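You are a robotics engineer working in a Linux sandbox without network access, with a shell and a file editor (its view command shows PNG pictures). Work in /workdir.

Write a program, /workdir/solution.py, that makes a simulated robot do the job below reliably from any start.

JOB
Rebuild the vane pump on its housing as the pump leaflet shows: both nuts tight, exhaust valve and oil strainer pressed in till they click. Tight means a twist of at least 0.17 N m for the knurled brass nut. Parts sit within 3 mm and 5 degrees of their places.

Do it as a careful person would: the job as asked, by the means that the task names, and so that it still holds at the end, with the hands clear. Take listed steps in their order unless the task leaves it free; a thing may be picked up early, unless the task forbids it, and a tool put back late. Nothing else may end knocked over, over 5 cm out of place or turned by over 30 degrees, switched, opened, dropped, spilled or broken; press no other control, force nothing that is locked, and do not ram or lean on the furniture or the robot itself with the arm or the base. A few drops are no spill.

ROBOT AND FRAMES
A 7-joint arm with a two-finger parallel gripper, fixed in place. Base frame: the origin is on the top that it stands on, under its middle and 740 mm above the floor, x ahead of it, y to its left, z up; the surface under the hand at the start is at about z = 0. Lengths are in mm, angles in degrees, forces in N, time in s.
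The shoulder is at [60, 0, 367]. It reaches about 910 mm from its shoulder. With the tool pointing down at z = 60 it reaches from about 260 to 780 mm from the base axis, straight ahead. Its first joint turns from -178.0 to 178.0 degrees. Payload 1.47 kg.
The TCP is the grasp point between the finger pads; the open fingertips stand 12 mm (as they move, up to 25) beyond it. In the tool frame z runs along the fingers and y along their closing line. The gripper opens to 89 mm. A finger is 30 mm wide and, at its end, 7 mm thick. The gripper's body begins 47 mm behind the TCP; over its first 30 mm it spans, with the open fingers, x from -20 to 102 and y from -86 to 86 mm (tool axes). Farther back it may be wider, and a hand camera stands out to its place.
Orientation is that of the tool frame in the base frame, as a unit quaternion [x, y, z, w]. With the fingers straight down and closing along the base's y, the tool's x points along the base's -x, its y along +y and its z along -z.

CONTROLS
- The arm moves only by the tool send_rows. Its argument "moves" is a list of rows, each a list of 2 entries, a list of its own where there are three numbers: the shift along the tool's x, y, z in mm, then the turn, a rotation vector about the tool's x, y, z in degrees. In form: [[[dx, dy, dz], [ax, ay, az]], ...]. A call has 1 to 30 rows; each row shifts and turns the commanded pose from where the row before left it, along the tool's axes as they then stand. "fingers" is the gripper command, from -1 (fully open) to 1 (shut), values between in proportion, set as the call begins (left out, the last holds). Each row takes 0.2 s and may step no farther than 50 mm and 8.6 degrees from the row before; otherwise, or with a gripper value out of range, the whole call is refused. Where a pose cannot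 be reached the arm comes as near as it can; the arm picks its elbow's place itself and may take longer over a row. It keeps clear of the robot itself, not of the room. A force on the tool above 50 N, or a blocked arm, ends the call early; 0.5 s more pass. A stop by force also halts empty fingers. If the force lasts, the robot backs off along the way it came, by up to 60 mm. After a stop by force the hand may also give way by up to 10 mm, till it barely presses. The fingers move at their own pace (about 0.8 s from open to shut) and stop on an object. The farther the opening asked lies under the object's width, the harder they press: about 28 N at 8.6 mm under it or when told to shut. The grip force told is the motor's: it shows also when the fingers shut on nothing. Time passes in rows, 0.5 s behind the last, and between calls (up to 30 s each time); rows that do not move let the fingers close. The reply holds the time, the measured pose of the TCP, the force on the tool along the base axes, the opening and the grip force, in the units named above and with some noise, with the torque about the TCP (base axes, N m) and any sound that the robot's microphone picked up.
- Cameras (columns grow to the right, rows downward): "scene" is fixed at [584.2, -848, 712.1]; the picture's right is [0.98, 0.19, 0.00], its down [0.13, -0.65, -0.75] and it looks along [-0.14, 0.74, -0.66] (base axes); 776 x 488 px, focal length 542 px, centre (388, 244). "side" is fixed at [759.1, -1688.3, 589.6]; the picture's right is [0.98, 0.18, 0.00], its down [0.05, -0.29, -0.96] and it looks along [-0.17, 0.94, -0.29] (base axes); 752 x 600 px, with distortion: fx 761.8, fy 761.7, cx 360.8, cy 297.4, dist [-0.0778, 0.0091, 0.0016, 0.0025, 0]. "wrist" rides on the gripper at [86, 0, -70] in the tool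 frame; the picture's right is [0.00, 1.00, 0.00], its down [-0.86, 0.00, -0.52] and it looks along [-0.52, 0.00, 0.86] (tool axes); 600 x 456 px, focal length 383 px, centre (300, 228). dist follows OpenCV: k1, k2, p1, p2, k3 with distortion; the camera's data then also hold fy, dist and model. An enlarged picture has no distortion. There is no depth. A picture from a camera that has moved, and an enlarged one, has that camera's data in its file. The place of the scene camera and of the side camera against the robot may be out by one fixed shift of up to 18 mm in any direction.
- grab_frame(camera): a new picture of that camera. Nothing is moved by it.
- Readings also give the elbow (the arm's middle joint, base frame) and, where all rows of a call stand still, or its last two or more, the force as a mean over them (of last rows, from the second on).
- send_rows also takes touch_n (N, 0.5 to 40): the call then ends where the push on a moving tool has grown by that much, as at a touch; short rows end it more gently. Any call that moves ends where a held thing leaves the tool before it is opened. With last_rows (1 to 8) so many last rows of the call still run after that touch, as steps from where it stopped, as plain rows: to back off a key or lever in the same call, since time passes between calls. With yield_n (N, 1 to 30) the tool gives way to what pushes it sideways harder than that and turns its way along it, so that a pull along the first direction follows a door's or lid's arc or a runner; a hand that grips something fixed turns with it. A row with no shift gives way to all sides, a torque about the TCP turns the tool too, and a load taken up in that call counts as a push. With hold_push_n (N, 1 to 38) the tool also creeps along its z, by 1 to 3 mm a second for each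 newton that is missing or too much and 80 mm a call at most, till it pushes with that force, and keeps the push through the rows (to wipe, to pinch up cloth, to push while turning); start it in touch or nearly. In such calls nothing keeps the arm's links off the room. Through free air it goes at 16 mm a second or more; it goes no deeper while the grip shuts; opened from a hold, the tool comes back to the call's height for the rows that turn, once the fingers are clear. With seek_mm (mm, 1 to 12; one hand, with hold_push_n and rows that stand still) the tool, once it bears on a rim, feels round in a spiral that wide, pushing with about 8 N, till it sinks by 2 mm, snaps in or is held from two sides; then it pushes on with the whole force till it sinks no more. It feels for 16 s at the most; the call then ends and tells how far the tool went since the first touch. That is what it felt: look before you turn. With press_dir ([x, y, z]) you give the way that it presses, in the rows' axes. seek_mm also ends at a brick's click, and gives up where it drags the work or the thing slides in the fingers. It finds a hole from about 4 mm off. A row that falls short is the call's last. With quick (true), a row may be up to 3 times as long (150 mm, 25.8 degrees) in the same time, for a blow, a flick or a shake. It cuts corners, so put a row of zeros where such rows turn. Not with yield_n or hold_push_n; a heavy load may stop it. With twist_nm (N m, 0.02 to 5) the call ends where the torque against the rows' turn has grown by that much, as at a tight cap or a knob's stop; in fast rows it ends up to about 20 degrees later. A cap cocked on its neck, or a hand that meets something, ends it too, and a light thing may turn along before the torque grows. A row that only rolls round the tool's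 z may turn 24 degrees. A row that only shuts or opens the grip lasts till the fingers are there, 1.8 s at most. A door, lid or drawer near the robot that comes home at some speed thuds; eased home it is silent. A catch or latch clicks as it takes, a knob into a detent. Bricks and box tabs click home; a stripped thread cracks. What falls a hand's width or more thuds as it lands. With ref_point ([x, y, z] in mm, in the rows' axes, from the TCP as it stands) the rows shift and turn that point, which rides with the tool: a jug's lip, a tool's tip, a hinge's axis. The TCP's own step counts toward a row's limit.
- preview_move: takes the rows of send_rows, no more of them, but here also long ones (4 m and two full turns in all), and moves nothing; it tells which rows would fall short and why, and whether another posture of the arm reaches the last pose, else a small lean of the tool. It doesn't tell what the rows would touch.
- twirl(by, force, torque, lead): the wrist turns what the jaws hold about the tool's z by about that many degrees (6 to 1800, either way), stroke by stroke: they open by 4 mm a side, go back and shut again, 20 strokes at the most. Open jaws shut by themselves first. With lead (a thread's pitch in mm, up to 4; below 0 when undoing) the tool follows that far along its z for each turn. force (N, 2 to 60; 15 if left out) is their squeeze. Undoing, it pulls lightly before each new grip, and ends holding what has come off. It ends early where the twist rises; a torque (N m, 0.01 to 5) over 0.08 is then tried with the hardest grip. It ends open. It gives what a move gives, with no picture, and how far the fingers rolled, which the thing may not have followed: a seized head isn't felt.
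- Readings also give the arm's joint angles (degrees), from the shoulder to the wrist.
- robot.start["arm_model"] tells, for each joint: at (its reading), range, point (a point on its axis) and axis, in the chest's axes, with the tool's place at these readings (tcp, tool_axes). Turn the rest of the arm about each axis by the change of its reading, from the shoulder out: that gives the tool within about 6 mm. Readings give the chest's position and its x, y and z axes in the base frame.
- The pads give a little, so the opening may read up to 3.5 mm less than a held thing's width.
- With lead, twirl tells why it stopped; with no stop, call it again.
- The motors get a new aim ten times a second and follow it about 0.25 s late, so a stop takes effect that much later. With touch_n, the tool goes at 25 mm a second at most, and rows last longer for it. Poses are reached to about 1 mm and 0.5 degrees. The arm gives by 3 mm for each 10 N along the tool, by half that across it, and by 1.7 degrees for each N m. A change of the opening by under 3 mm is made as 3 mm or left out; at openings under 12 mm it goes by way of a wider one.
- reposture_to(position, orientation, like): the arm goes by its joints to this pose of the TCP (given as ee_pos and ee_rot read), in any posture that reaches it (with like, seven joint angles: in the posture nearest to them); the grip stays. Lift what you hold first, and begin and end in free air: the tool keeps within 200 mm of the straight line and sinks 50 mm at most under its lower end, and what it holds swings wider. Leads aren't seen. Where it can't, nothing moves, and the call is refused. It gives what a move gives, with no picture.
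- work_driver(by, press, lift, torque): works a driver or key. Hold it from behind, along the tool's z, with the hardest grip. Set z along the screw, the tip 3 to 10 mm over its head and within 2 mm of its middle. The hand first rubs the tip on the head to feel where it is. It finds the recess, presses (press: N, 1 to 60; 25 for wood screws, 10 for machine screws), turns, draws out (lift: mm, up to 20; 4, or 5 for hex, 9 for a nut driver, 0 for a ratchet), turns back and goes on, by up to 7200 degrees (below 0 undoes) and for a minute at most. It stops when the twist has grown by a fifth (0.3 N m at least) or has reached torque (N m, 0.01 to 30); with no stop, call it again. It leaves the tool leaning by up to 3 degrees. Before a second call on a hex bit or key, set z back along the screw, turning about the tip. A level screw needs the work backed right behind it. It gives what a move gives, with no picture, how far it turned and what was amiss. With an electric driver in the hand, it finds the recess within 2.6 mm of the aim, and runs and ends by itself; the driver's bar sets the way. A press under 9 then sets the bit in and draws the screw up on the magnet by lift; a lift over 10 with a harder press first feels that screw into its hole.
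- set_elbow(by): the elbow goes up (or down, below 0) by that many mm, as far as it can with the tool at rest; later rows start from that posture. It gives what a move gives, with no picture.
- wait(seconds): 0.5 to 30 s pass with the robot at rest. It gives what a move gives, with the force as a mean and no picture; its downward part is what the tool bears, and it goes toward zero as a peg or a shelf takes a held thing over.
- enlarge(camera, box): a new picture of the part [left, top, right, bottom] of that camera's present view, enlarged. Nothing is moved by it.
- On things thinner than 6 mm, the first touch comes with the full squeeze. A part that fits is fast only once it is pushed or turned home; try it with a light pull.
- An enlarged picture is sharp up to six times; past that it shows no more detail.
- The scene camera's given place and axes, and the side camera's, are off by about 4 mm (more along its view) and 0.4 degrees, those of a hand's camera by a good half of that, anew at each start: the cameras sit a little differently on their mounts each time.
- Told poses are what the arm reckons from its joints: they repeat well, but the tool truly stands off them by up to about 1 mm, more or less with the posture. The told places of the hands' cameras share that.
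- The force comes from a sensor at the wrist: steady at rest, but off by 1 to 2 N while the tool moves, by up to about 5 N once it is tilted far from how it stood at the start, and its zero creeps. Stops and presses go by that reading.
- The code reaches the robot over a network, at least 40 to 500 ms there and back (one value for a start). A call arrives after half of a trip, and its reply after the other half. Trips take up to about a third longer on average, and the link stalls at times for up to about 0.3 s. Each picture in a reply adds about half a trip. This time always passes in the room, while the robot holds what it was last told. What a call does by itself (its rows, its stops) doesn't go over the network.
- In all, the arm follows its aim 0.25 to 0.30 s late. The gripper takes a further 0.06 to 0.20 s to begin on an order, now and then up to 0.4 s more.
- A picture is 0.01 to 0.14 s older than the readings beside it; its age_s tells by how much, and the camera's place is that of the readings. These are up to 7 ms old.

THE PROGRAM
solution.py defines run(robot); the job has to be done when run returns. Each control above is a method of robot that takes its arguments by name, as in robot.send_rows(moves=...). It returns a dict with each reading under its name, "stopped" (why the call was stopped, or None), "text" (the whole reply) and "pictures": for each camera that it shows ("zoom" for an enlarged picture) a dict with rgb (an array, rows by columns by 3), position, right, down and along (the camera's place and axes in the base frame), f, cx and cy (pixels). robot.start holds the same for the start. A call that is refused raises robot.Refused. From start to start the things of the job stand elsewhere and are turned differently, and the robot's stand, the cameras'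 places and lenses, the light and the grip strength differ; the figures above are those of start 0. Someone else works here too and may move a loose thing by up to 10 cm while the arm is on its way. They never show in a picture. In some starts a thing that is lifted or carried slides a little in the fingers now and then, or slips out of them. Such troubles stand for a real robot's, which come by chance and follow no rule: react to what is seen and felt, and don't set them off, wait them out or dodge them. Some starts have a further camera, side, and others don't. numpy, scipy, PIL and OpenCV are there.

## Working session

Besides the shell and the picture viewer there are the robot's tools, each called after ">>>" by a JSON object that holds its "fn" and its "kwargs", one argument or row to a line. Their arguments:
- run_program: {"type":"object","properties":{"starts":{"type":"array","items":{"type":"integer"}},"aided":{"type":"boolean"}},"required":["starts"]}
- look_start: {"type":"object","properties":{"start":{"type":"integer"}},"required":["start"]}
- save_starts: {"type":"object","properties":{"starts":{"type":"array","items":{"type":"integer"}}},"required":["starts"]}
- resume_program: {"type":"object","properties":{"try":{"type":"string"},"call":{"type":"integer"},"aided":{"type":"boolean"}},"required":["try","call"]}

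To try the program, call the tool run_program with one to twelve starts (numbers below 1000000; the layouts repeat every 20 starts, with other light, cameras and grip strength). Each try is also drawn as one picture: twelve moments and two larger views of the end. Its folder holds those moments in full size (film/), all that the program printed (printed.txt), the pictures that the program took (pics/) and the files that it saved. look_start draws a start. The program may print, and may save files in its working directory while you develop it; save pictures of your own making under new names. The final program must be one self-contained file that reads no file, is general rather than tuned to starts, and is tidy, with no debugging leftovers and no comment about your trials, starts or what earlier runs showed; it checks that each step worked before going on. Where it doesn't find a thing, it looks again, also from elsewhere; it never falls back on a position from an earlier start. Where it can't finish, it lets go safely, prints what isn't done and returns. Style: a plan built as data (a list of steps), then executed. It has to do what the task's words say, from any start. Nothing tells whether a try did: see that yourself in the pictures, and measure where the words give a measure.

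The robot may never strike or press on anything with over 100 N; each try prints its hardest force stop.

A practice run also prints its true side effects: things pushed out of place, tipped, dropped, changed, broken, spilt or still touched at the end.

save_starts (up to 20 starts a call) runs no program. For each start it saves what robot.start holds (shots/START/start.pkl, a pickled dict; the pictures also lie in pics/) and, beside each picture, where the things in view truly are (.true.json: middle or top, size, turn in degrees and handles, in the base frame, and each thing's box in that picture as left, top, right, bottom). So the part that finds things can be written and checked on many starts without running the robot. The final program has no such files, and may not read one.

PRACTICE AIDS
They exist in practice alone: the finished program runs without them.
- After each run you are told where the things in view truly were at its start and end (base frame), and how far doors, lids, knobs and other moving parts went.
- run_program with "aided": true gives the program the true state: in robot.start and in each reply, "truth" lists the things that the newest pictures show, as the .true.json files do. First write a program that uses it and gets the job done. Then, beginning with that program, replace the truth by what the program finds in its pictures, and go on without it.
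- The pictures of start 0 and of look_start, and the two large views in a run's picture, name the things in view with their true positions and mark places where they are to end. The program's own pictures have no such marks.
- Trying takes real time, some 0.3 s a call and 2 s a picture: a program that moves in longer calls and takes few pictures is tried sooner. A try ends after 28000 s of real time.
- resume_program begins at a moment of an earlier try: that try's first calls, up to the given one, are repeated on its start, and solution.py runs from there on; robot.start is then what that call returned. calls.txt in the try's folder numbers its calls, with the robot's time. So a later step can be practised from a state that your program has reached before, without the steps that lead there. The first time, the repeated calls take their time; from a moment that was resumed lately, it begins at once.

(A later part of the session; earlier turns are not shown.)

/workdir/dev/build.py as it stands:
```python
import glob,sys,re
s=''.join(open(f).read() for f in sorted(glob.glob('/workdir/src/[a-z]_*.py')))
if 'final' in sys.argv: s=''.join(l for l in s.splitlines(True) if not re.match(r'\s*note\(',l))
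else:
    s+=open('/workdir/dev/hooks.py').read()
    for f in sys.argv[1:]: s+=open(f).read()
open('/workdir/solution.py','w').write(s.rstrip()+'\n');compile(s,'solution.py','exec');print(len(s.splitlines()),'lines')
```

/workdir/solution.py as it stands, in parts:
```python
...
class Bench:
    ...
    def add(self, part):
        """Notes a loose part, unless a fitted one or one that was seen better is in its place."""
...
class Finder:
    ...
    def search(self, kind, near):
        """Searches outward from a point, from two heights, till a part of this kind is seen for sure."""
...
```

```bash
cd /workdir && cat src/h_grasp.py; cat > dev/lint.py <<'E'
import ast,collections,re
src=open('/workdir/solution.py').read();t=ast.parse(src)
loads=collections.Counter();attrs=collections.Counter()
for n in ast.walk(t):
    if isinstance(n,ast.Name) and isinstance(n.ctx,ast.Load): loads[n.id]+=1
    if isinstance(n,ast.Attribute) and isinstance(n.ctx,ast.Load): attrs[n.attr]+=1
top=set()
for n in t.body:
    if isinstance(n,(ast.FunctionDef,ast.ClassDef)): top.add(n.name)
    elif isinstance(n,(ast.Import,ast.ImportFrom)): top|={(a.asname or a.name) for a in n.names}
    else: top|={m.id for m in ast.walk(n) if isinstance(m,ast.Name) and isinstance(m.ctx,ast.Store)}
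print('unused top',[x for x in top if not loads[x]])
for c in t.body:
    if isinstance(c,ast.ClassDef):
        for f in c.body:
            if isinstance(f,ast.FunctionDef) and not attrs[f.name] and not f.name.startswith('__'): print('unused method',c.name,f.name)
for n in ast.walk(t):
    if isinstance(n,ast.Attribute) and isinstance(n.ctx,ast.Store) and not attrs[n.attr]: print('unused attr',n.attr,n.lineno)
import builtins
allst={m.id for m in ast.walk(t) if isinstance(m,ast.Name) and isinstance(m.ctx,ast.Store)}|{m.arg for m in ast.walk(t) if isinstance(m,ast.arg)}|{m.name for m in ast.walk(t) if isinstance(m,(ast.FunctionDef,ast.ExceptHandler))}
print('undefined',[x for x in loads if x not in top and x not in allst and not hasattr(builtins,x)])
for f in ast.walk(t):
    if isinstance(f,ast.FunctionDef):
        st={m.id for m in ast.walk(f) if isinstance(m,ast.Name) and isinstance(m.ctx,ast.Store)}|{a.arg for a in f.args.args}
        ld={m.id for m in ast.walk(f) if isinstance(m,ast.Name) and isinstance(m.ctx,ast.Load)}
        u=st-ld-{'self','_'}
        if u: print('unused local',f.name,f.lineno,u)
print('longest',sorted([(len(l),i+1) for i,l in enumerate(src.splitlines())])[-5:])
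print([ (i+1,l) for i,l in enumerate(src.splitlines()) if re.search(r'note\(|open\(|truth|\bstart \d|run 0|debug|TODO',l)])
E
python3 dev/lint.py
```

```text
# ---------------------------------------------------------------- choosing a grasp

HOVER = 45.0
TIP_CLEARANCE = 1.0
PUSH, DRAG = Grip((0, 0, 0), 0, 0, 0), Grip((0, 0, 0), 0, 0, 1.3)


@dataclass
class Grasp:
    """hold is the part's pose in the tool frame; goal is its pose when it is let go; away leads from the part to free air."""
    grip: Grip
    hold: np.ndarray
    goal: np.ndarray
    away: tuple = (0.0, 0.0, HOVER)

    @property
    def opening(self):
        return self.grip.width and min(FULL_OPENING, max(12.5, self.grip.width + 2 * self.grip.gap))

    def tool_for(self, frame):
        return frame @ inverse(self.hold)


class Planner:
    """Finds the ways in which a part can be taken from where it lies.

    In the pump it is to be let go at seat, after a way down of length rise, with the fingertips above level.
    """
    TILTS = range(-64, 65, 8)

    def __init__(self, kinematics, bench, part, seat, level, rise):
        self.kinematics, self.part, self.seat, self.level, self.rise = kinematics, part, seat, level, rise
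        self.bench, self.obstacles, self.screen = bench, bench.obstacles(but=part), bench.screen()
        self.floor = min(part.floor, bench.floor_at(part.middle))
        self.rooms = {}

    def strain(self, tool, slope=0.1):
        """How awkward a tool pose is for the arm; the fingers' closing line may slope by that much at most."""
        if tool[2, 2] > -0.39 or abs(tool[2, 1]) > slope or not self.kinematics.within_reach(tool):
            return np.inf
        lean, heading = split(tool)
        roll = abs(wrap(self.kinematics.azimuth(tool) - heading))
        return np.linalg.norm(lean) + 0.03 * roll + 0.5 * max(0.0, roll - 140)

    def directions(self, grip):
        """The turns of the tool, in the part's frame, that give a grip, with their strain at the pick."""
        frame, slope = self.part.frame, min(0.5, 0.1 + np.radians(self.part.tilt))
        for (rank, way), sign in product(enumerate(grip.ways or level_ways(range(0, 180, 15))), (1, -1)):
            closing = frame[:3, :3] @ way * sign
            for tilt in self.TILTS if abs(closing[2]) < slope else ():
                along = turn(closing * tilt) @ unit(closing * closing[2] - EZ)
                rotation = np.column_stack([np.cross(closing, along), closing, along])
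                tool = pose(carry(frame, grip.point) - along * (tip_length(grip.width) - grip.least), rotation)
                strain = self.strain(tool, slope)
                if np.isfinite(strain):
                    yield frame[:3, :3].T @ rotation, strain + 0.3 * rank * bool(grip.ways)

    def options(self, grips, goals, floor):
        """All grasps in which the fingertips stay above the floors at both ends, with their costs."""
        for grip in grips:
            offsets, span = np.array(grip.offsets, float), grip.width / 2 + grip.gap + 7
            for rotation, strain in self.directions(grip):
                fingers = pose(grip.point, rotation)
                hold = pose(EZ * tip_length(grip.width)) @ inverse(fingers)
                for goal in goals:
                    cost, depths = strain + 1.5 * self.strain(goal @ fingers), grip.depth
                    if not np.isfinite(cost):
                        continue
                    for frame, level in ((self.part.frame, self.floor), (goal, floor)):
                        across, aslant, along, height = frame[2] @ fingers
                        corners = height - offsets * across - FINGER_HALF_WIDTH * abs(across) - span * abs(aslant)
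                        depths = np.minimum(depths, (corners - level - TIP_CLEARANCE) / -along)
                    for offset, deepest in zip(offsets, depths):
                        for depth in np.arange(deepest, grip.least - 0.01, -8):
                            yield (cost + max(offset / 2, -2 * offset) + 40 * (1 - depth / grip.depth),
                                   Grasp(grip, shifted(hold, (offset, 0, -depth)), goal))

    def room(self, grasp, frame, away):
        """The room that the hand has at a pose of the part and on the way away from it; below 0 if the arm can't."""
        tool, away = grasp.tool_for(frame), np.array(away)
        key = (*tool[:3, 3].round(), *tool[:3, :2].round(2).flat, *away, grasp.opening)
        if key not in self.rooms:
            room = carry(tool, hand_at(grasp.opening).body)[:, 2].min() - 3
            for gone in np.arange(0, np.linalg.norm(away) - 5, 15):
                for width in {grasp.opening, grasp.grip.width} if room > 0 else ():
                    room = min(room, self.obstacles.hand_room(hand_at(width), shifted(tool, unit(away) * gone)))
            for end in (tool, shifted(tool, away)):
                if room > 0:
                    joints = self.kinematics.natural(end)
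                    if not self.kinematics.allows(joints, 5) or self.obstacles.link_room(self.kinematics.link_points(joints)) < 0:
                        room = -1.0
            self.rooms[key] = room
        return self.rooms[key]

    def grasps(self, grips, goals, floor=0.0, rise=HOVER):
        """Workable grasps, best first. rise is the length of the way down to the goals."""
        found, skin = [], self.part.kind.shape.skin[::3]
        for cost, grasp in sorted(self.options(grips, goals, floor), key=lambda option: option[0]):
            if len(found) >= 12 and (cost > min(total for total, _ in found) or len(found) >= 60):
                break
            pick = self.room(grasp, self.part.frame, grasp.away)
            place = self.room(grasp, grasp.goal, EZ * rise) if pick > 0.7 else -1.0
            if place > 0.7 and hand_at(grasp.grip.width).distance(carry(grasp.hold, skin)).min() > -0.3:
                eye = (grasp.tool_for(self.part.frame) @ CAMERA)[:3, 3] + EZ * HOVER
                hidden = self.screen.hides(carry(self.part.frame, skin), eye).mean()
                found.append((cost + 60 / pick + 20 / place + 40 * hidden, grasp))
        return [grasp for _, grasp in sorted(found, key=lambda option: option[0])]

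    def fitting_grasps(self):
        kind = self.part.kind
        twins = [pose(yaw=yaw) for yaw in range(0, 360, 15)] if kind.round else kind.twins
        return self.grasps([grip for grip in kind.grips if grip.fitting], [self.seat @ twin for twin in twins], self.level, self.rise)

    def rough_grips(self):
        """Grips of a lying round part by its two outermost points in any level direction."""
        frame, skin = self.part.frame, self.part.kind.shape.skin
        for way in level_ways(range(0, 180, 6)) @ frame[:3, :3]:
            extent = skin @ way
            ends = [skin[abs(extent - end) < 0.3].mean(0) for end in (extent.min(), extent.max())]
            if angle_between(way, ends[1] - ends[0]) < 25:
                yield Grip(np.mean(ends, 0), np.ptp(extent), 3, 7, [way], 3.5, (0, 4, -4, 7, -7, 9, -9))

    def layings(self, rest, place, drop=0.0):
        kind = self.part.kind
        return [kind.resting(rest, place, drop, yaw) @ twin for yaw in range(0, 360, 20) for twin in kind.twins]

    def turnings(self, places):
        """Grips and goals that set the part down turned further upright."""
        kind = self.part.kind
        for rest, drop, place in product(range(kind.stemmed, self.part.rest), (0.0, 4.5), places):
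            yield kind.grips, self.layings(rest, place, drop)

    def shiftings(self, places):
        """Grips and goals that set the part down as it lies."""
        kind, rotation = self.part.kind, self.part.frame[:3, :3]
        for grips, place in product((kind.grips, list(self.rough_grips()) if kind.round else []), places):
            if self.part.tilt > 3 and not kind.round:
                yield grips, self.layings(self.part.rest, place)
            yield grips, [kind.grounded(turn(EZ * yaw) @ rotation, place, 0.0) for yaw in range(0, 360, 20)]

    def leads_on(self, frame, places):
        """Whether the part, set down about so on the bench, could be fitted or turned further upright."""
        later, kind = copy(self), self.part.kind
        frame = kind.as_seen(frame)
        for yaw in (-12, 12) if kind.round else (0,):
            lying = kind.grounded(turn(EZ * yaw) @ frame[:3, :3], carry(frame, kind.shape.middle), 0.0)
            later.part, later.floor = Part(kind, lying), 0.0
            if not (later.fitting_grasps() or any(later.grasps(*choice) for choice in later.turnings(places))):
                return False
        return True

    def alternatives(self, choices):
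        """For each choice of grips and goals, lists of grasps that leave the part turned in different ways."""
        for grips, goals in choices:
            while grasps := self.grasps(grips, goals):
                yield grasps
                goals = [goal for goal in goals if np.linalg.norm(change_between(grasps[0].goal, goal)[3:]) > 50]

    def staging_grasps(self, places):
        """Grasps that bring the part to one of these places on the bench, from where it is easier to take."""
        for choices in (self.turnings(places), self.shiftings(places)):
            makeshift = []
            for grasps in islice(self.alternatives(choices), 14):
                if self.leads_on(grasps[0].goal, places[:3]):
                    return grasps
                makeshift = makeshift or grasps
            if makeshift:
                return makeshift
        return []

    def crowding(self, stroke):
        """How hard the part is to get at after it has been pushed by a stroke; tall things count as nearer."""
        part, shape = self.part, self.part.kind.shape
        rooms = [self.obstacles.part_room(shape, shifted(part.frame, stroke * share + 3 * EZ)) for share in np.linspace(0, 1, 9)]
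        floors = self.bench.floor_at(part.skin + stroke)
        if stroke.any() and (min(rooms) < min(rooms[0], 0.5) - 0.2 or np.ptp(floors) > 0 or floors[0] > self.floor + 1):
            return np.inf
        middle, points = part.middle + stroke, self.obstacles.points[self.obstacles.points[:, 2] > floors[0] + 1]
        room = (np.linalg.norm((points - middle)[:, :2], axis=1) - 0.6 * points[:, 2].clip(0, 110)).min() - shape.radius
        reach = np.linalg.norm((middle - self.kinematics.shoulder)[:2])
        return np.clip([30 - room, (reach - 700) / 3, (260 - reach) / 3, 2 * (60 - self.bench.fence.room(middle))], 0, None).sum()

    def stances(self):
        """Poses of the shut hand with a level edge of the fingertips at the origin, each with its bearing and strain."""
        tips = hand_at(0).corners[hand_at(0).corners[:, 2] > tip_length(0) - 1]
        for way, lean, roll in product(range(0, 360, 15), (0, 20, 32, 44, 54, 63), (0, 90, 180, 270)):
            tool = tool_pose((0, 0, 0), way + roll, at_height(polar(lean, way), 0.0))
            ends, along = carry(tool, tips), at_height(polar(1, way), 0.0)
            edge = ends[ends[:, 2] < ends[:, 2].min() + 0.1]
            for aside in (0, 0.4, -0.4) if lean or not roll else ():
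                stance = shifted(tool, aside * np.ptp(edge @ along) * along - edge.mean(0))
                strain = self.strain(shifted(stance, self.part.middle), 1.0)
                if np.isfinite(strain):
                    yield stance, way, strain + 100 * abs(aside)

    def from_behind(self, stance, way):
        """Tool poses just behind the part, by its foot or its top, with the ways away from there."""
        part = self.part
        skin, backs = part.skin[::5], np.arange(0, part.kind.shape.radius + 45, 1.5)
        for height in sorted({self.floor + 1.5, max(self.floor + 1.5, skin[:, 2].max() - 4)}):
            tool = shifted(stance, (*part.middle[:2], height))
            points = carry(inverse(tool), skin + backs[:, None, None] * way)
            near = hand_at(0).distance(points.reshape(-1, 3)).reshape(len(backs), -1).min(1) < 2.5
            yield shifted(tool, -way * (backs[near].max(initial=0) + 1.5)), EZ * HOVER

    def from_above(self, stance, way):
        """Tool poses on top of the part, at its middle or by its leading edge, with the ways away from there."""
        kind, skin = self.part.kind, self.part.skin
        top = skin[skin[:, 2] > skin[:, 2].max() - 0.5]
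        points = [top.mean(0)] * (not kind.flat) + [top[(top @ way).argmax()] * 0.9 + top.mean(0) * 0.1] * (not kind.round)
        aways = [EZ * HOVER] + [EZ * 22 - 70 * stance[:3, 2] * (1, 1, 0)] * int(stance[2, 2] > -0.8)
        for point, away in product(points, aways):
            yield shifted(stance, point), away

    def shoves(self):
        """Ways to slide the part to where it is easier to get at: pushed from behind, or else dragged under the fingertips."""
        part, options, stances, now = self.part, [], list(self.stances()), self.crowding(np.zeros(3))
        for angle, length in product(range(0, 360, 15), (25, 45, 75)):
            stroke = at_height(polar(length, angle), 0.0)
            crowding = self.crowding(stroke)
            for stance, way, strain in stances if crowding < max(now - 2, 1) else ():
                cost = strain + length / 4 + 4 * crowding
                options.append((cost + 90 + 200 * part.kind.round, DRAG, stance, stroke))
                if (way - angle) % 90 == 0:
                    options.append((cost, PUSH, stance, stroke))
        for _, grip, stance, stroke in sorted(options, key=lambda option: option[0]):
            for tool, away in (self.from_above if grip is DRAG else self.from_behind)(stance, unit(stroke)):
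                grasp = Grasp(grip, inverse(tool) @ part.frame, shifted(part.frame, stroke), tuple(away))
                if all(self.room(grasp, shifted(part.frame, stroke * share), away) > 1 for share in (0, 1, 0.5, 0.15, 0.3, 0.7, 0.85)):
                    yield grasp
unused top ['run']
undefined []
unused local edges 153 {'eye'}
longest [(134, 1800), (134, 2082), (135, 1917), (137, 2091), (141, 2252)]
[]
```

```bash
cd /workdir && python3 dev/build.py final && python3 dev/lint.py && cp -r src /tmp/src_032 && cp solution.py /tmp/solution_032.py
```

```text
2467 lines
unused top ['run']
undefined []
unused local edges 153 {'eye'}
longest [(134, 1800), (134, 2082), (135, 1917), (137, 2091), (141, 2252)]
[]
```

>>> {"fn": "run_program", "kwargs": {
  "starts": [100,101,102,103,104,105,106,107,108,109,110,111]
}}

```text
start 100: the program ran to its end; ended at 1455 s after 609 calls; force stops 0; side effects: none; picture: runs/032_start100/film.png
truly, at the start (base frame, mm): orange shaft seal middle [443.0, -197.0, 23.0], turned -50.0 degrees; tall slotted rotor middle [300.0, 172.0, 13.0], turned -122.0 degrees; tall stator ring middle [220.0, 25.0, 13.0], turned 148.0 degrees; tall brown vane middle [478.0, -148.0, 25.0], turned 40.0 degrees; tall brown vane middle [504.0, -179.0, 25.0], turned 40.0 degrees; short slotted rotor middle [330.0, 316.0, 8.0], turned 71.0 degrees; short stator ring middle [370.0, 63.0, 8.0], turned -129.0 degrees; short green vane middle [491.0, -58.0, 8.0], turned -149.0 degrees; short green vane middle [384.0, -281.0, 8.0], turned 27.0 degrees; flat middle plate middle [712.0, -230.0, 15.0], turned -19.0 degrees; black end cover middle [576.0, -99.0, 11.0], turned -44.0 degrees; small steel washer middle [488.0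, -251.0, 21.0], turned -50.0 degrees; small steel washer middle [526.0, -297.0, 21.0], turned -50.0 degrees; knurled brass nut middle [297.0, -210.0, 8.0], turned -155.0 degrees; knurled brass nut middle [259.0, -119.0, 8.0], turned 91.0 degrees; red exhaust valve middle [587.0, -446.0, 9.0], turned -155.0 degrees
truly, at the end (base frame, mm): orange shaft seal middle [361.0, -78.0, 31.0], turned -12.0 degrees; tall slotted rotor middle [361.0, -77.0, 47.0], turned 135.0 degrees; tall stator ring middle [364.0, -75.0, 47.0], turned -45.0 degrees; tall brown vane middle [376.0, -93.0, 47.0], turned -45.0 degrees; tall brown vane middle [347.0, -63.0, 47.0], turned -45.0 degrees; short slotted rotor middle [361.0, -78.0, 74.0], turned -45.0 degrees; short stator ring middle [363.0, -75.0, 74.0], turned -45.0 degrees; short green vane middle [346.0, -63.0, 74.0], turned 135.0 degrees; short green vane middle [375.0, -91.0, 74.0], turned -45.0 degrees; flat middle plate middle [363.0, -75.0, 63.0], turned -45.0 degrees; black end cover middle [363.0, -75.0, 93.0], turned -45.0 degrees; small steel washer middle [315.0, -52.0, 91.0], turned -42.0 degrees; small steel washer middle [386.0, -123.0, 91.0], turned -43.0 degrees; knurled brass nut middle [386.0, -123.0, 99.0], turned -143.0 degrees; knurled brass nut middle [315.0, -52.0, 99.0], turned 67.0 degrees; red exhaust valve middle [362.0, -46.0, 95.0], turned -77.0 degrees
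Trying again: the shaft seal does not go in.
Trying again: the arm stopped short (stopped in row 8: the held thing left the tool; the commanded pose is now the measured one).
Trying again: the exhaust valve has left the fingers.
The pump is rebuilt.

start 101: the program ran to its end; ended at 1556 s after 659 calls; force stops 0; side effects: none; picture: runs/032_start101/film.png
truly, at the start (base frame, mm): orange shaft seal middle [496.0, -218.0, 23.0], turned -49.0 degrees; tall slotted rotor middle [219.0, 7.0, 13.0], turned -55.0 degrees; tall stator ring middle [259.0, -169.0, 13.0], turned -60.0 degrees; tall brown vane middle [531.0, -168.0, 25.0], turned 41.0 degrees; tall brown vane middle [557.0, -199.0, 25.0], turned 41.0 degrees; short slotted rotor middle [156.0, 216.0, 8.0], turned 20.0 degrees; short stator ring middle [365.0, 153.0, 8.0], turned -69.0 degrees; short green vane middle [414.0, -135.0, 16.0], turned -130.0 degrees; short green vane middle [487.0, -322.0, 8.0], turned -111.0 degrees; flat middle plate middle [727.0, -216.0, 15.0], turned -62.0 degrees; black end cover middle [628.0, -90.0, 11.0], turned -48.0 degrees; small steel washer middle [542.0, -271.0, 21.0], turned -49.0 degrees; small steel washer middle [581.0, -316.0, 21.0], turned -49.0 degrees; knurled brass nut middle [508.0, -23.0, 8.0], turned 0.0 degrees; knurled brass nut middle [484.0, 88.0, 8.0], turned -176.0 degrees; red exhaust valve middle [444.0, -434.0, 9.0], turned -152.0 degrees
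truly, at the end (base frame, mm): orange shaft seal middle [432.0, -78.0, 31.0], turned -34.0 degrees; tall slotted rotor middle [431.0, -78.0, 47.0], turned -44.0 degrees; tall stator ring middle [435.0, -76.0, 47.0], turned -45.0 degrees; tall brown vane middle [446.0, -91.0, 47.0], turned -43.0 degrees; tall brown vane middle [417.0, -63.0, 47.0], turned -43.0 degrees; short slotted rotor middle [431.0, -77.0, 74.0], turned -45.0 degrees; short stator ring middle [433.0, -75.0, 74.0], turned -45.0 degrees; short green vane middle [446.0, -92.0, 74.0], turned -45.0 degrees; short green vane middle [417.0, -63.0, 74.0], turned -44.0 degrees; flat middle plate middle [434.0, -75.0, 63.0], turned -45.0 degrees; black end cover middle [434.0, -75.0, 93.0], turned -45.0 degrees; small steel washer middle [386.0, -53.0, 91.0], turned -34.0 degrees; small steel washer middle [457.0, -123.0, 91.0], turned -45.0 degrees; knurled brass nut middle [457.0, -123.0, 99.0], turned -62.0 degrees; knurled brass nut middle [386.0, -52.0, 99.0], turned 159.0 degrees; red exhaust valve middle [433.0, -46.0, 95.0], turned 78.0 degrees
Trying again: the arm stopped short (stopped in row 8: the held thing left the tool; the commanded pose is now the measured one).
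The pump is rebuilt.

start 102: the program ran to its end; ended at 1483 s after 587 calls; force stops 0; side effects: none; picture: runs/032_start102/film.png
truly, at the start (base frame, mm): orange shaft seal middle [570.0, 192.0, 23.0], turned -3.0 degrees; tall slotted rotor middle [323.0, 130.0, 13.0], turned 101.0 degrees; tall stator ring middle [258.0, 229.0, 13.0], turned -12.0 degrees; tall brown vane middle [558.0, 251.0, 25.0], turned 87.0 degrees; tall brown vane middle [598.0, 249.0, 25.0], turned 87.0 degrees; short slotted rotor middle [63.0, 382.0, 8.0], turned -87.0 degrees; short stator ring middle [235.0, 346.0, 8.0], turned 10.0 degrees; short green vane middle [837.0, 198.0, 8.0], turned 145.0 degrees; short green vane middle [480.0, 146.0, 8.0], turned -135.0 degrees; flat middle plate middle [720.0, 406.0, 15.0], turned -5.0 degrees; black end cover middle [572.0, 368.0, 11.0], turned 12.0 degrees; small steel washer middle [640.0, 189.0, 21.0], turned -3.0 degrees; small steel washer middle [700.0, 186.0, 21.0], turned -3.0 degrees; knurled brass nut middle [132.0, 245.0, 8.0], turned 172.0 degrees; knurled brass nut middle [123.0, 383.0, 8.0], turned 96.0 degrees; red exhaust valve middle [438.0, 71.0, 8.0], turned -98.0 degrees
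truly, at the end (base frame, mm): orange shaft seal middle [411.0, 250.0, 31.0], turned -9.0 degrees; tall slotted rotor middle [410.0, 250.0, 47.0], turned 0.0 degrees; tall stator ring middle [410.0, 254.0, 47.0], turned 0.0 degrees; tall brown vane middle [431.0, 250.0, 47.0], turned 0.0 degrees; tall brown vane middle [390.0, 250.0, 47.0], turned 0.0 degrees; short slotted rotor middle [410.0, 250.0, 74.0], turned 179.0 degrees; short stator ring middle [410.0, 254.0, 74.0], turned 0.0 degrees; short green vane middle [431.0, 250.0, 74.0], turned 179.0 degrees; short green vane middle [391.0, 250.0, 74.0], turned 180.0 degrees; flat middle plate middle [410.0, 254.0, 63.0], turned 0.0 degrees; black end cover middle [410.0, 254.0, 93.0], turned 0.0 degrees; small steel washer middle [360.0, 236.0, 91.0], turned 20.0 degrees; small steel washer middle [461.0, 236.0, 91.0], turned 10.0 degrees; knurled brass nut middle [460.0, 236.0, 99.0], turned 90.0 degrees; knurled brass nut middle [360.0, 236.0, 99.0], turned 39.0 degrees; red exhaust valve middle [389.0, 274.0, 95.0], turned -37.0 degrees
Trying again: the tall rotor is not where it was seen.
The pump is rebuilt.

start 103: the program ran to its end; ended at 1414 s after 538 calls; force stops 0; side effects: none; picture: runs/032_start103/film.png
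truly, at the start (base frame, mm): orange shaft seal middle [489.0, -235.0, 23.0], turned -61.0 degrees; tall slotted rotor middle [181.0, 72.0, 13.0], turned 110.0 degrees; tall stator ring middle [267.0, -111.0, 13.0], turned -160.0 degrees; tall brown vane middle [532.0, -193.0, 25.0], turned 29.0 degrees; tall brown vane middle [552.0, -228.0, 25.0], turned 29.0 degrees; short slotted rotor middle [328.0, 274.0, 8.0], turned -40.0 degrees; short stator ring middle [390.0, 142.0, 8.0], turned -58.0 degrees; short green vane middle [360.0, -193.0, 8.0], turned -22.0 degrees; short green vane middle [530.0, 31.0, 8.0], turned -6.0 degrees; flat middle plate middle [731.0, -202.0, 15.0], turned -33.0 degrees; black end cover middle [627.0, -92.0, 11.0], turned -34.0 degrees; small steel washer middle [523.0, -296.0, 21.0], turned -61.0 degrees; small steel washer middle [553.0, -348.0, 21.0], turned -61.0 degrees; knurled brass nut middle [376.0, 24.0, 8.0], turned -48.0 degrees; knurled brass nut middle [475.0, 73.0, 8.0], turned -31.0 degrees; red exhaust valve middle [341.0, -3.0, 9.0], turned 103.0 degrees
truly, at the end (base frame, mm): orange shaft seal middle [432.0, -78.0, 31.0], turned -56.0 degrees; tall slotted rotor middle [432.0, -78.0, 47.0], turned 134.0 degrees; tall stator ring middle [435.0, -75.0, 47.0], turned -45.0 degrees; tall brown vane middle [446.0, -92.0, 47.0], turned -44.0 degrees; tall brown vane middle [417.0, -63.0, 47.0], turned -45.0 degrees; short slotted rotor middle [431.0, -78.0, 74.0], turned -45.0 degrees; short stator ring middle [434.0, -75.0, 74.0], turned -45.0 degrees; short green vane middle [446.0, -92.0, 74.0], turned -45.0 degrees; short green vane middle [417.0, -63.0, 74.0], turned -46.0 degrees; flat middle plate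 middle [435.0, -75.0, 63.0], turned -45.0 degrees; black end cover middle [434.0, -75.0, 93.0], turned -45.0 degrees; small steel washer middle [386.0, -52.0, 91.0], turned -31.0 degrees; small steel washer middle [457.0, -123.0, 91.0], turned -34.0 degrees; knurled brass nut middle [386.0, -52.0, 99.0], turned -138.0 degrees; knurled brass nut middle [457.0, -123.0, 99.0], turned -58.0 degrees; red exhaust valve middle [434.0, -46.0, 95.0], turned -45.0 degrees
Trying again: the tall rotor is not where it was seen.
Trying again: the brown vane lies otherwise than it seemed.
Trying again: the arm stopped short (stopped in row 7: the held thing left the tool; the commanded pose is now the measured one).
The pump is rebuilt.

start 104: the program ran to its end; ended at 1448 s after 633 calls; force stops 0; side effects: none; picture: runs/032_start104/film.png
truly, at the start (base frame, mm): orange shaft seal middle [484.0, -302.0, 23.0], turned -53.0 degrees; tall slotted rotor middle [182.0, 154.0, 13.0], turned -146.0 degrees; tall stator ring middle [283.0, 276.0, 13.0], turned 138.0 degrees; tall brown vane middle [521.0, -255.0, 25.0], turned 37.0 degrees; tall brown vane middle [545.0, -287.0, 25.0], turned 37.0 degrees; short slotted rotor middle [252.0, -118.0, 8.0], turned 149.0 degrees; short stator ring middle [267.0, 43.0, 8.0], turned 51.0 degrees; short green vane middle [705.0, -134.0, 8.0], turned 45.0 degrees; short green vane middle [347.0, -141.0, 16.0], turned 106.0 degrees; flat middle plate middle [687.0, -268.0, 15.0], turned -52.0 degrees; black end cover middle [574.0, -129.0, 11.0], turned -53.0 degrees; small steel washer middle [526.0, -358.0, 21.0], turned -53.0 degrees; small steel washer middle [562.0, -406.0, 21.0], turned -53.0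 degrees; knurled brass nut middle [159.0, -109.0, 8.0], turned 63.0 degrees; knurled brass nut middle [502.0, -61.0, 8.0], turned 153.0 degrees; red exhaust valve middle [774.0, -123.0, 8.0], turned -45.0 degrees
truly, at the end (base frame, mm): orange shaft seal middle [397.0, -113.0, 31.0], turned -37.0 degrees; tall slotted rotor middle [396.0, -113.0, 47.0], turned 135.0 degrees; tall stator ring middle [399.0, -110.0, 47.0], turned -45.0 degrees; tall brown vane middle [381.0, -98.0, 47.0], turned -45.0 degrees; tall brown vane middle [410.0, -127.0, 47.0], turned -45.0 degrees; short slotted rotor middle [396.0, -114.0, 74.0], turned 135.0 degrees; short stator ring middle [399.0, -110.0, 74.0], turned -45.0 degrees; short green vane middle [382.0, -100.0, 74.0], turned -45.0 degrees; short green vane middle [410.0, -128.0, 74.0], turned -44.0 degrees; flat middle plate middle [399.0, -111.0, 63.0], turned -45.0 degrees; black end cover middle [399.0, -110.0, 93.0], turned -45.0 degrees; small steel washer middle [422.0, -158.0, 91.0], turned -45.0 degrees; small steel washer middle [351.0, -88.0, 91.0], turned -30.0 degrees; knurled brass nut middle [421.0, -158.0, 99.0], turned 16.0 degrees; knurled brass nut middle [351.0, -88.0, 99.0], turned 127.0 degrees; red exhaust valve middle [399.0, -81.0, 95.0], turned 82.0 degrees
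Trying again: the tall rotor lies otherwise than it seemed.
The pump is rebuilt.

start 105: the program ran to its end; ended at 1411 s after 554 calls; force stops 0; side effects: none; picture: runs/032_start105/film.png
truly, at the start (base frame, mm): orange shaft seal middle [489.0, -218.0, 23.0], turned -48.0 degrees; tall slotted rotor middle [223.0, 220.0, 13.0], turned -134.0 degrees; tall stator ring middle [223.0, -2.0, 13.0], turned -157.0 degrees; tall brown vane middle [522.0, -168.0, 25.0], turned 42.0 degrees; tall brown vane middle [549.0, -198.0, 25.0], turned 42.0 degrees; short slotted rotor middle [299.0, -144.0, 8.0], turned -116.0 degrees; short stator ring middle [385.0, 70.0, 8.0], turned 38.0 degrees; short green vane middle [509.0, 25.0, 8.0], turned -69.0 degrees; short green vane middle [414.0, -9.0, 16.0], turned 114.0 degrees; flat middle plate middle [735.0, -220.0, 15.0], turned -45.0 degrees; black end cover middle [627.0, -127.0, 11.0], turned -49.0 degrees; small steel washer middle [537.0, -270.0, 21.0], turned -48.0 degrees; small steel washer middle [577.0, -314.0, 21.0], turned -48.0 degrees; knurled brass nut middle [440.0, -296.0, 8.0], turned -53.0 degrees; knurled brass nut middle [521.0, -33.0, 8.0], turned -62.0 degrees; red exhaust valve middle [845.0, -71.0, 8.0], turned -179.0 degrees
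truly, at the end (base frame, mm): orange shaft seal middle [432.0, -78.0, 31.0], turned -54.0 degrees; tall slotted rotor middle [432.0, -77.0, 47.0], turned 136.0 degrees; tall stator ring middle [435.0, -75.0, 47.0], turned -45.0 degrees; tall brown vane middle [418.0, -63.0, 47.0], turned -44.0 degrees; tall brown vane middle [446.0, -92.0, 47.0], turned 135.0 degrees; short slotted rotor middle [432.0, -78.0, 74.0], turned -45.0 degrees; short stator ring middle [434.0, -75.0, 74.0], turned -45.0 degrees; short green vane middle [417.0, -64.0, 74.0], turned -45.0 degrees; flat middle plate middle [434.0, -75.0, 63.0], turned -45.0 degrees; black end cover middle [433.0, -75.0, 93.0], turned -45.0 degrees; small steel washer middle [457.0, -123.0, 91.0], turned -37.0 degrees; small steel washer middle [386.0, -53.0, 91.0], turned -39.0 degrees; knurled brass nut middle [457.0, -123.0, 99.0], turned -35.0 degrees; knurled brass nut middle [386.0, -52.0, 99.0], turned -123.0 degrees; red exhaust valve middle [433.0, -46.0, 95.0], turned -82.0 degrees; white oil strainer middle [462.0, -76.0, 99.0], turned 7.0 degrees
Trying again: the tall rotor is not where it was seen.
Trying again: the tall rotor has left the fingers.
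The pump is rebuilt.

start 106: the program ran to its end; ended at 1518 s after 653 calls; force stops 0; side effects: none; picture: runs/032_start106/film.png
truly, at the start (base frame, mm): orange shaft seal middle [442.0, 197.0, 23.0], turned 0.0 degrees; tall slotted rotor middle [58.0, 336.0, 13.0], turned -6.0 degrees; tall stator ring middle [183.0, 155.0, 13.0], turned -104.0 degrees; tall brown vane middle [427.0, 255.0, 25.0], turned 90.0 degrees; tall brown vane middle [467.0, 255.0, 25.0], turned 90.0 degrees; short slotted rotor middle [52.0, 253.0, 8.0], turned 134.0 degrees; short stator ring middle [173.0, 336.0, 8.0], turned 91.0 degrees; short green vane middle [315.0, 366.0, 8.0], turned -112.0 degrees; short green vane middle [336.0, 120.0, 8.0], turned 158.0 degrees; flat middle plate middle [636.0, 441.0, 15.0], turned -8.0 degrees; black end cover middle [481.0, 344.0, 11.0], turned 4.0 degrees; small steel washer middle [512.0, 197.0, 21.0], turned 0.0 degrees; small steel washer middle [572.0, 197.0, 21.0], turned 0.0 degrees; knurled brass nut middle [399.0, 100.0, 8.0], turned -58.0 degrees; knurled brass nut middle [382.0, 364.0, 8.0], turned 38.0 degrees; red exhaust valve middle [579.0, 130.0, 8.0], turned -73.0 degrees
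truly, at the end (base frame, mm): orange shaft seal middle [310.0, 250.0, 31.0], turned -34.0 degrees; tall slotted rotor middle [310.0, 250.0, 47.0], turned 0.0 degrees; tall stator ring middle [310.0, 254.0, 47.0], turned 0.0 degrees; tall brown vane middle [290.0, 250.0, 47.0], turned 0.0 degrees; tall brown vane middle [331.0, 251.0, 47.0], turned 179.0 degrees; short slotted rotor middle [309.0, 250.0, 74.0], turned 0.0 degrees; short stator ring middle [310.0, 254.0, 74.0], turned 0.0 degrees; short green vane middle [289.0, 250.0, 74.0], turned 180.0 degrees; short green vane middle [330.0, 249.0, 74.0], turned 0.0 degrees; flat middle plate middle [310.0, 254.0, 63.0], turned 0.0 degrees; black end cover middle [310.0, 254.0, 93.0], turned 0.0 degrees; small steel washer middle [260.0, 236.0, 91.0], turned 30.0 degrees; small steel washer middle [359.0, 236.0, 91.0], turned 15.0 degrees; knurled brass nut middle [360.0, 236.0, 99.0], turned -41.0 degrees; knurled brass nut middle [260.0, 236.0, 99.0], turned 21.0 degrees; red exhaust valve middle [289.0, 275.0, 95.0], turned 143.0 degrees
Trying again: there is no clear way for the arm.
The pump is rebuilt.

start 107: the program ran to its end; ended at 1994 s after 854 calls; force stops 0; side effects: none; picture: runs/032_start107/film.png
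truly, at the start (base frame, mm): orange shaft seal middle [141.0, -580.0, 23.0], turned -103.0 degrees; tall slotted rotor middle [45.0, -272.0, 13.0], turned 51.0 degrees; tall stator ring middle [240.0, -233.0, 13.0], turned 178.0 degrees; tall brown vane middle [201.0, -578.0, 25.0], turned -13.0 degrees; tall brown vane middle [192.0, -617.0, 25.0], turned -13.0 degrees; short slotted rotor middle [312.0, -110.0, 8.0], turned -83.0 degrees; short stator ring middle [468.0, -103.0, 8.0], turned -105.0 degrees; short green vane middle [321.0, -321.0, 8.0], turned 143.0 degrees; short green vane middle [334.0, -636.0, 8.0], turned 32.0 degrees; flat middle plate middle [320.0, -759.0, 15.0], turned -76.0 degrees; black end cover middle [308.0, -512.0, 11.0], turned 81.0 degrees; small steel washer middle [125.0, -648.0, 21.0], turned -103.0 degrees; small steel washer middle [111.0, -706.0, 21.0], turned -103.0 degrees; knurled brass nut middle [102.0, -364.0, 8.0], turned -121.0 degrees; knurled brass nut middle [84.0, -422.0, 8.0], turned -110.0 degrees; red exhaust valve middle [468.0, -697.0, 8.0], turned -110.0 degrees
truly, at the end (base frame, mm): orange shaft seal middle [200.0, -410.0, 31.0], turned -124.0 degrees; tall slotted rotor middle [200.0, -410.0, 47.0], turned 90.0 degrees; tall stator ring middle [204.0, -411.0, 47.0], turned -90.0 degrees; tall brown vane middle [200.0, -431.0, 47.0], turned -90.0 degrees; tall brown vane middle [201.0, -390.0, 47.0], turned -90.0 degrees; short slotted rotor middle [201.0, -410.0, 74.0], turned -90.0 degrees; short stator ring middle [204.0, -410.0, 74.0], turned -91.0 degrees; short green vane middle [201.0, -389.0, 74.0], turned 90.0 degrees; short green vane middle [200.0, -430.0, 74.0], turned 90.0 degrees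; flat middle plate middle [204.0, -410.0, 63.0], turned -90.0 degrees; black end cover middle [204.0, -409.0, 93.0], turned -90.0 degrees; small steel washer middle [186.0, -360.0, 91.0], turned -101.0 degrees; small steel washer middle [187.0, -460.0, 91.0], turned -104.0 degrees; knurled brass nut middle [186.0, -360.0, 99.0], turned -73.0 degrees; knurled brass nut middle [186.0, -460.0, 99.0], turned -82.0 degrees; red exhaust valve middle [224.0, -388.0, 95.0], turned 6.0 degrees
Trying again: the fingers did not close on the oil strainer as they should.
Trying again: the exhaust valve cannot be taken the right way.
Trying again: the exhaust valve does not click.
Trying again: the exhaust valve does not click.
The pump is rebuilt.

start 108: the program ran to its end; ended at 1234 s after 492 calls; force stops 0; side effects: none; picture: runs/032_start108/film.png
truly, at the start (base frame, mm): orange shaft seal middle [542.0, 190.0, 23.0], turned 0.0 degrees; tall slotted rotor middle [184.0, 377.0, 13.0], turned 83.0 degrees; tall stator ring middle [278.0, 188.0, 13.0], turned 136.0 degrees; tall brown vane middle [527.0, 248.0, 25.0], turned 90.0 degrees; tall brown vane middle [567.0, 248.0, 25.0], turned 90.0 degrees; short slotted rotor middle [47.0, 274.0, 8.0], turned 149.0 degrees; short stator ring middle [316.0, 350.0, 8.0], turned 19.0 degrees; short green vane middle [481.0, 21.0, 8.0], turned 124.0 degrees; short green vane middle [484.0, 318.0, 8.0], turned -53.0 degrees; flat middle plate middle [770.0, 363.0, 15.0], turned -28.0 degrees; black end cover middle [579.0, 380.0, 11.0], turned 10.0 degrees; small steel washer middle [612.0, 191.0, 21.0], turned 0.0 degrees; small steel washer middle [672.0, 191.0, 21.0], turned 0.0 degrees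; knurled brass nut middle [468.0, 49.0, 8.0], turned 77.0 degrees; knurled brass nut middle [465.0, 155.0, 8.0], turned 43.0 degrees; red exhaust valve middle [641.0, 6.0, 8.0], turned 13.0 degrees
truly, at the end (base frame, mm): orange shaft seal middle [411.0, 250.0, 31.0], turned 15.0 degrees; tall slotted rotor middle [410.0, 250.0, 47.0], turned 0.0 degrees; tall stator ring middle [411.0, 253.0, 47.0], turned 0.0 degrees; tall brown vane middle [431.0, 250.0, 47.0], turned 179.0 degrees; tall brown vane middle [391.0, 249.0, 47.0], turned 1.0 degrees; short slotted rotor middle [410.0, 250.0, 74.0], turned 0.0 degrees; short stator ring middle [410.0, 254.0, 74.0], turned 0.0 degrees; short green vane middle [429.0, 250.0, 74.0], turned 180.0 degrees; short green vane middle [390.0, 250.0, 74.0], turned -180.0 degrees; flat middle plate middle [410.0, 254.0, 63.0], turned 0.0 degrees; black end cover middle [410.0, 254.0, 93.0], turned 0.0 degrees; small steel washer middle [360.0, 236.0, 91.0], turned 1.0 degrees; small steel washer middle [460.0, 236.0, 91.0], turned 1.0 degrees; knurled brass nut middle [460.0, 236.0, 99.0], turned 109.0 degrees; knurled brass nut middle [360.0, 236.0, 99.0], turned 14.0 degrees; red exhaust valve middle [389.0, 274.0, 95.0], turned 146.0 degrees
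The pump is rebuilt.

start 109: the program ran to its end; ended at 1354 s after 552 calls; force stops 0; side effects: none; picture: runs/032_start109/film.png
truly, at the start (base frame, mm): orange shaft seal middle [518.0, -245.0, 23.0], turned -43.0 degrees; tall slotted rotor middle [277.0, 128.0, 13.0], turned -137.0 degrees; tall stator ring middle [226.0, -38.0, 13.0], turned -36.0 degrees; tall brown vane middle [547.0, -193.0, 25.0], turned 47.0 degrees; tall brown vane middle [576.0, -220.0, 25.0], turned 47.0 degrees; short slotted rotor middle [370.0, 242.0, 8.0], turned 95.0 degrees; short stator ring middle [449.0, 59.0, 8.0], turned 0.0 degrees; short green vane middle [497.0, -40.0, 8.0], turned -48.0 degrees; short green vane middle [763.0, -129.0, 8.0], turned 177.0 degrees; flat middle plate middle [731.0, -226.0, 15.0], turned -56.0 degrees; black end cover middle [621.0, -82.0, 11.0], turned -38.0 degrees; small steel washer middle [570.0, -293.0, 21.0], turned -43.0 degrees; small steel washer middle [614.0, -334.0, 21.0], turned -43.0 degrees; knurled brass nut middle [303.0, -132.0, 8.0], turned -23.0 degrees; knurled brass nut middle [567.0, 24.0, 8.0], turned 126.0 degrees; red exhaust valve middle [388.0, -295.0, 8.0], turned -26.0 degrees
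truly, at the end (base frame, mm): orange shaft seal middle [432.0, -78.0, 31.0], turned -29.0 degrees; tall slotted rotor middle [432.0, -77.0, 47.0], turned 135.0 degrees; tall stator ring middle [434.0, -74.0, 47.0], turned -45.0 degrees; tall brown vane middle [417.0, -62.0, 47.0], turned -45.0 degrees; tall brown vane middle [446.0, -92.0, 47.0], turned -44.0 degrees; short slotted rotor middle [431.0, -78.0, 74.0], turned -45.0 degrees; short stator ring middle [434.0, -75.0, 74.0], turned -45.0 degrees; short green vane middle [445.0, -92.0, 74.0], turned 136.0 degrees; short green vane middle [417.0, -63.0, 74.0], turned 135.0 degrees; flat middle plate middle [434.0, -76.0, 63.0], turned -45.0 degrees; black end cover middle [434.0, -75.0, 93.0], turned -45.0 degrees; small steel washer middle [386.0, -52.0, 91.0], turned -40.0 degrees; small steel washer middle [457.0, -124.0, 91.0], turned -40.0 degrees; knurled brass nut middle [386.0, -52.0, 99.0], turned -33.0 degrees; knurled brass nut middle [457.0, -123.0, 99.0], turned -133.0 degrees; red exhaust valve middle [433.0, -45.0, 95.0], turned -78.0 degrees
Trying again: the tall ring lies otherwise than it seemed.
The pump is rebuilt.

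start 110: the program ran to its end; ended at 1272 s after 519 calls; force stops 0; side effects: none; picture: runs/032_start110/film.png
truly, at the start (base frame, mm): orange shaft seal middle [490.0, -222.0, 23.0], turned -46.0 degrees; tall slotted rotor middle [299.0, 16.0, 13.0], turned 12.0 degrees; tall stator ring middle [329.0, -252.0, 13.0], turned 9.0 degrees; tall brown vane middle [521.0, -171.0, 25.0], turned 44.0 degrees; tall brown vane middle [549.0, -200.0, 25.0], turned 44.0 degrees; short slotted rotor middle [287.0, 259.0, 8.0], turned 56.0 degrees; short stator ring middle [363.0, 126.0, 8.0], turned -40.0 degrees; short green vane middle [450.0, 81.0, 8.0], turned 34.0 degrees; short green vane middle [743.0, -342.0, 8.0], turned 135.0 degrees; flat middle plate middle [765.0, -259.0, 15.0], turned -29.0 degrees; black end cover middle [637.0, -116.0, 11.0], turned -44.0 degrees; small steel washer middle [538.0, -273.0, 21.0], turned -46.0 degrees; small steel washer middle [580.0, -316.0, 21.0], turned -46.0 degrees; knurled brass nut middle [525.0, -28.0, 8.0], turned 70.0 degrees; knurled brass nut middle [401.0, -166.0, 8.0], turned 51.0 degrees; red exhaust valve middle [470.0, -430.0, 8.0], turned -90.0 degrees
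truly, at the end (base frame, mm): orange shaft seal middle [432.0, -78.0, 31.0], turned -25.0 degrees; tall slotted rotor middle [432.0, -78.0, 47.0], turned -45.0 degrees; tall stator ring middle [433.0, -75.0, 47.0], turned -45.0 degrees; tall brown vane middle [416.0, -63.0, 47.0], turned -44.0 degrees; tall brown vane middle [445.0, -92.0, 47.0], turned -46.0 degrees; short slotted rotor middle [432.0, -77.0, 74.0], turned -45.0 degrees; short stator ring middle [434.0, -75.0, 74.0], turned -45.0 degrees; short green vane middle [417.0, -63.0, 74.0], turned 135.0 degrees; short green vane middle [446.0, -92.0, 74.0], turned 135.0 degrees; flat middle plate middle [434.0, -76.0, 63.0], turned -45.0 degrees; black end cover middle [434.0, -76.0, 93.0], turned -45.0 degrees; small steel washer middle [457.0, -123.0, 91.0], turned -48.0 degrees; small steel washer middle [386.0, -52.0, 91.0], turned -46.0 degrees; knurled brass nut middle [457.0, -123.0, 99.0], turned 36.0 degrees; knurled brass nut middle [386.0, -52.0, 99.0], turned 145.0 degrees; red exhaust valve middle [434.0, -46.0, 95.0], turned 100.0 degrees
The pump is rebuilt.

start 111: the program ran to its end; ended at 1447 s after 580 calls; force stops 0; side effects: none; picture: runs/032_start111/film.png
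truly, at the start (base frame, mm): orange shaft seal middle [556.0, 197.0, 23.0], turned 0.0 degrees; tall slotted rotor middle [179.0, 161.0, 13.0], turned 16.0 degrees; tall stator ring middle [338.0, 106.0, 13.0], turned -94.0 degrees; tall brown vane middle [541.0, 255.0, 25.0], turned 90.0 degrees; tall brown vane middle [581.0, 255.0, 25.0], turned 90.0 degrees; short slotted rotor middle [72.0, 299.0, 8.0], turned 180.0 degrees; short stator ring middle [336.0, 363.0, 8.0], turned 36.0 degrees; short green vane middle [473.0, 102.0, 8.0], turned -53.0 degrees; short green vane middle [664.0, 123.0, 8.0], turned -87.0 degrees; flat middle plate middle [712.0, 390.0, 15.0], turned 15.0 degrees; black end cover middle [558.0, 376.0, 11.0], turned -3.0 degrees; small steel washer middle [626.0, 197.0, 21.0], turned 0.0 degrees; small steel washer middle [686.0, 197.0, 21.0], turned 0.0 degrees; knurled brass nut middle [181.0, 264.0, 8.0], turned 58.0 degrees; knurled brass nut middle [460.0, 371.0, 8.0], turned 75.0 degrees; red exhaust valve middle [517.0, 104.0, 9.0], turned 133.0 degrees
truly, at the end (base frame, mm): orange shaft seal middle [411.0, 250.0, 31.0], turned -9.0 degrees; tall slotted rotor middle [411.0, 250.0, 47.0], turned 0.0 degrees; tall stator ring middle [410.0, 254.0, 47.0], turned 0.0 degrees; tall brown vane middle [390.0, 250.0, 47.0], turned 1.0 degrees; tall brown vane middle [430.0, 250.0, 47.0], turned -2.0 degrees; short slotted rotor middle [410.0, 250.0, 74.0], turned -180.0 degrees; short stator ring middle [410.0, 254.0, 74.0], turned 0.0 degrees; short green vane middle [390.0, 250.0, 74.0], turned 0.0 degrees; short green vane middle [431.0, 250.0, 74.0], turned -180.0 degrees; flat middle plate middle [410.0, 254.0, 63.0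], turned 0.0 degrees; black end cover middle [410.0, 254.0, 93.0], turned 0.0 degrees; small steel washer middle [360.0, 236.0, 91.0], turned 18.0 degrees; small steel washer middle [460.0, 235.0, 91.0], turned 1.0 degrees; knurled brass nut middle [360.0, 236.0, 99.0], turned -4.0 degrees; knurled brass nut middle [460.0, 236.0, 99.0], turned 48.0 degrees; red exhaust valve middle [389.0, 274.0, 95.0], turned 126.0 degrees
The pump is rebuilt.
```

```bash
cd /workdir; ls runs/032_start107 runs/032_start107/film; tail -5 runs/032_start107/calls.txt; ls runs/032_start107/pics | tail -12; ls runs/032_start105/pics | wc -l
```

```text
runs/032_start107:
calls.txt
film
film.png
pics
printed.txt
solution.py

runs/032_start107/film:
00_0s.png
01_44s.png
02_115s.png
03_188s.png
04_298s.png
05_465s.png
06_719s.png
07_1049s.png
08_1206s.png
09_1418s.png
10_1725s.png
11_1994s.png
850 1988.3 s send_rows
851 1989.6 s send_rows
852 1991.3 s send_rows
853 1991.5 s enlarge
854 1993.5 s send_rows
862_zoom.json
862_zoom.png
869_zoom.json
869_zoom.png
872_zoom.json
872_zoom.png
876_zoom.json
876_zoom.png
884_zoom.json
884_zoom.png
912_zoom.json
912_zoom.png
204
```

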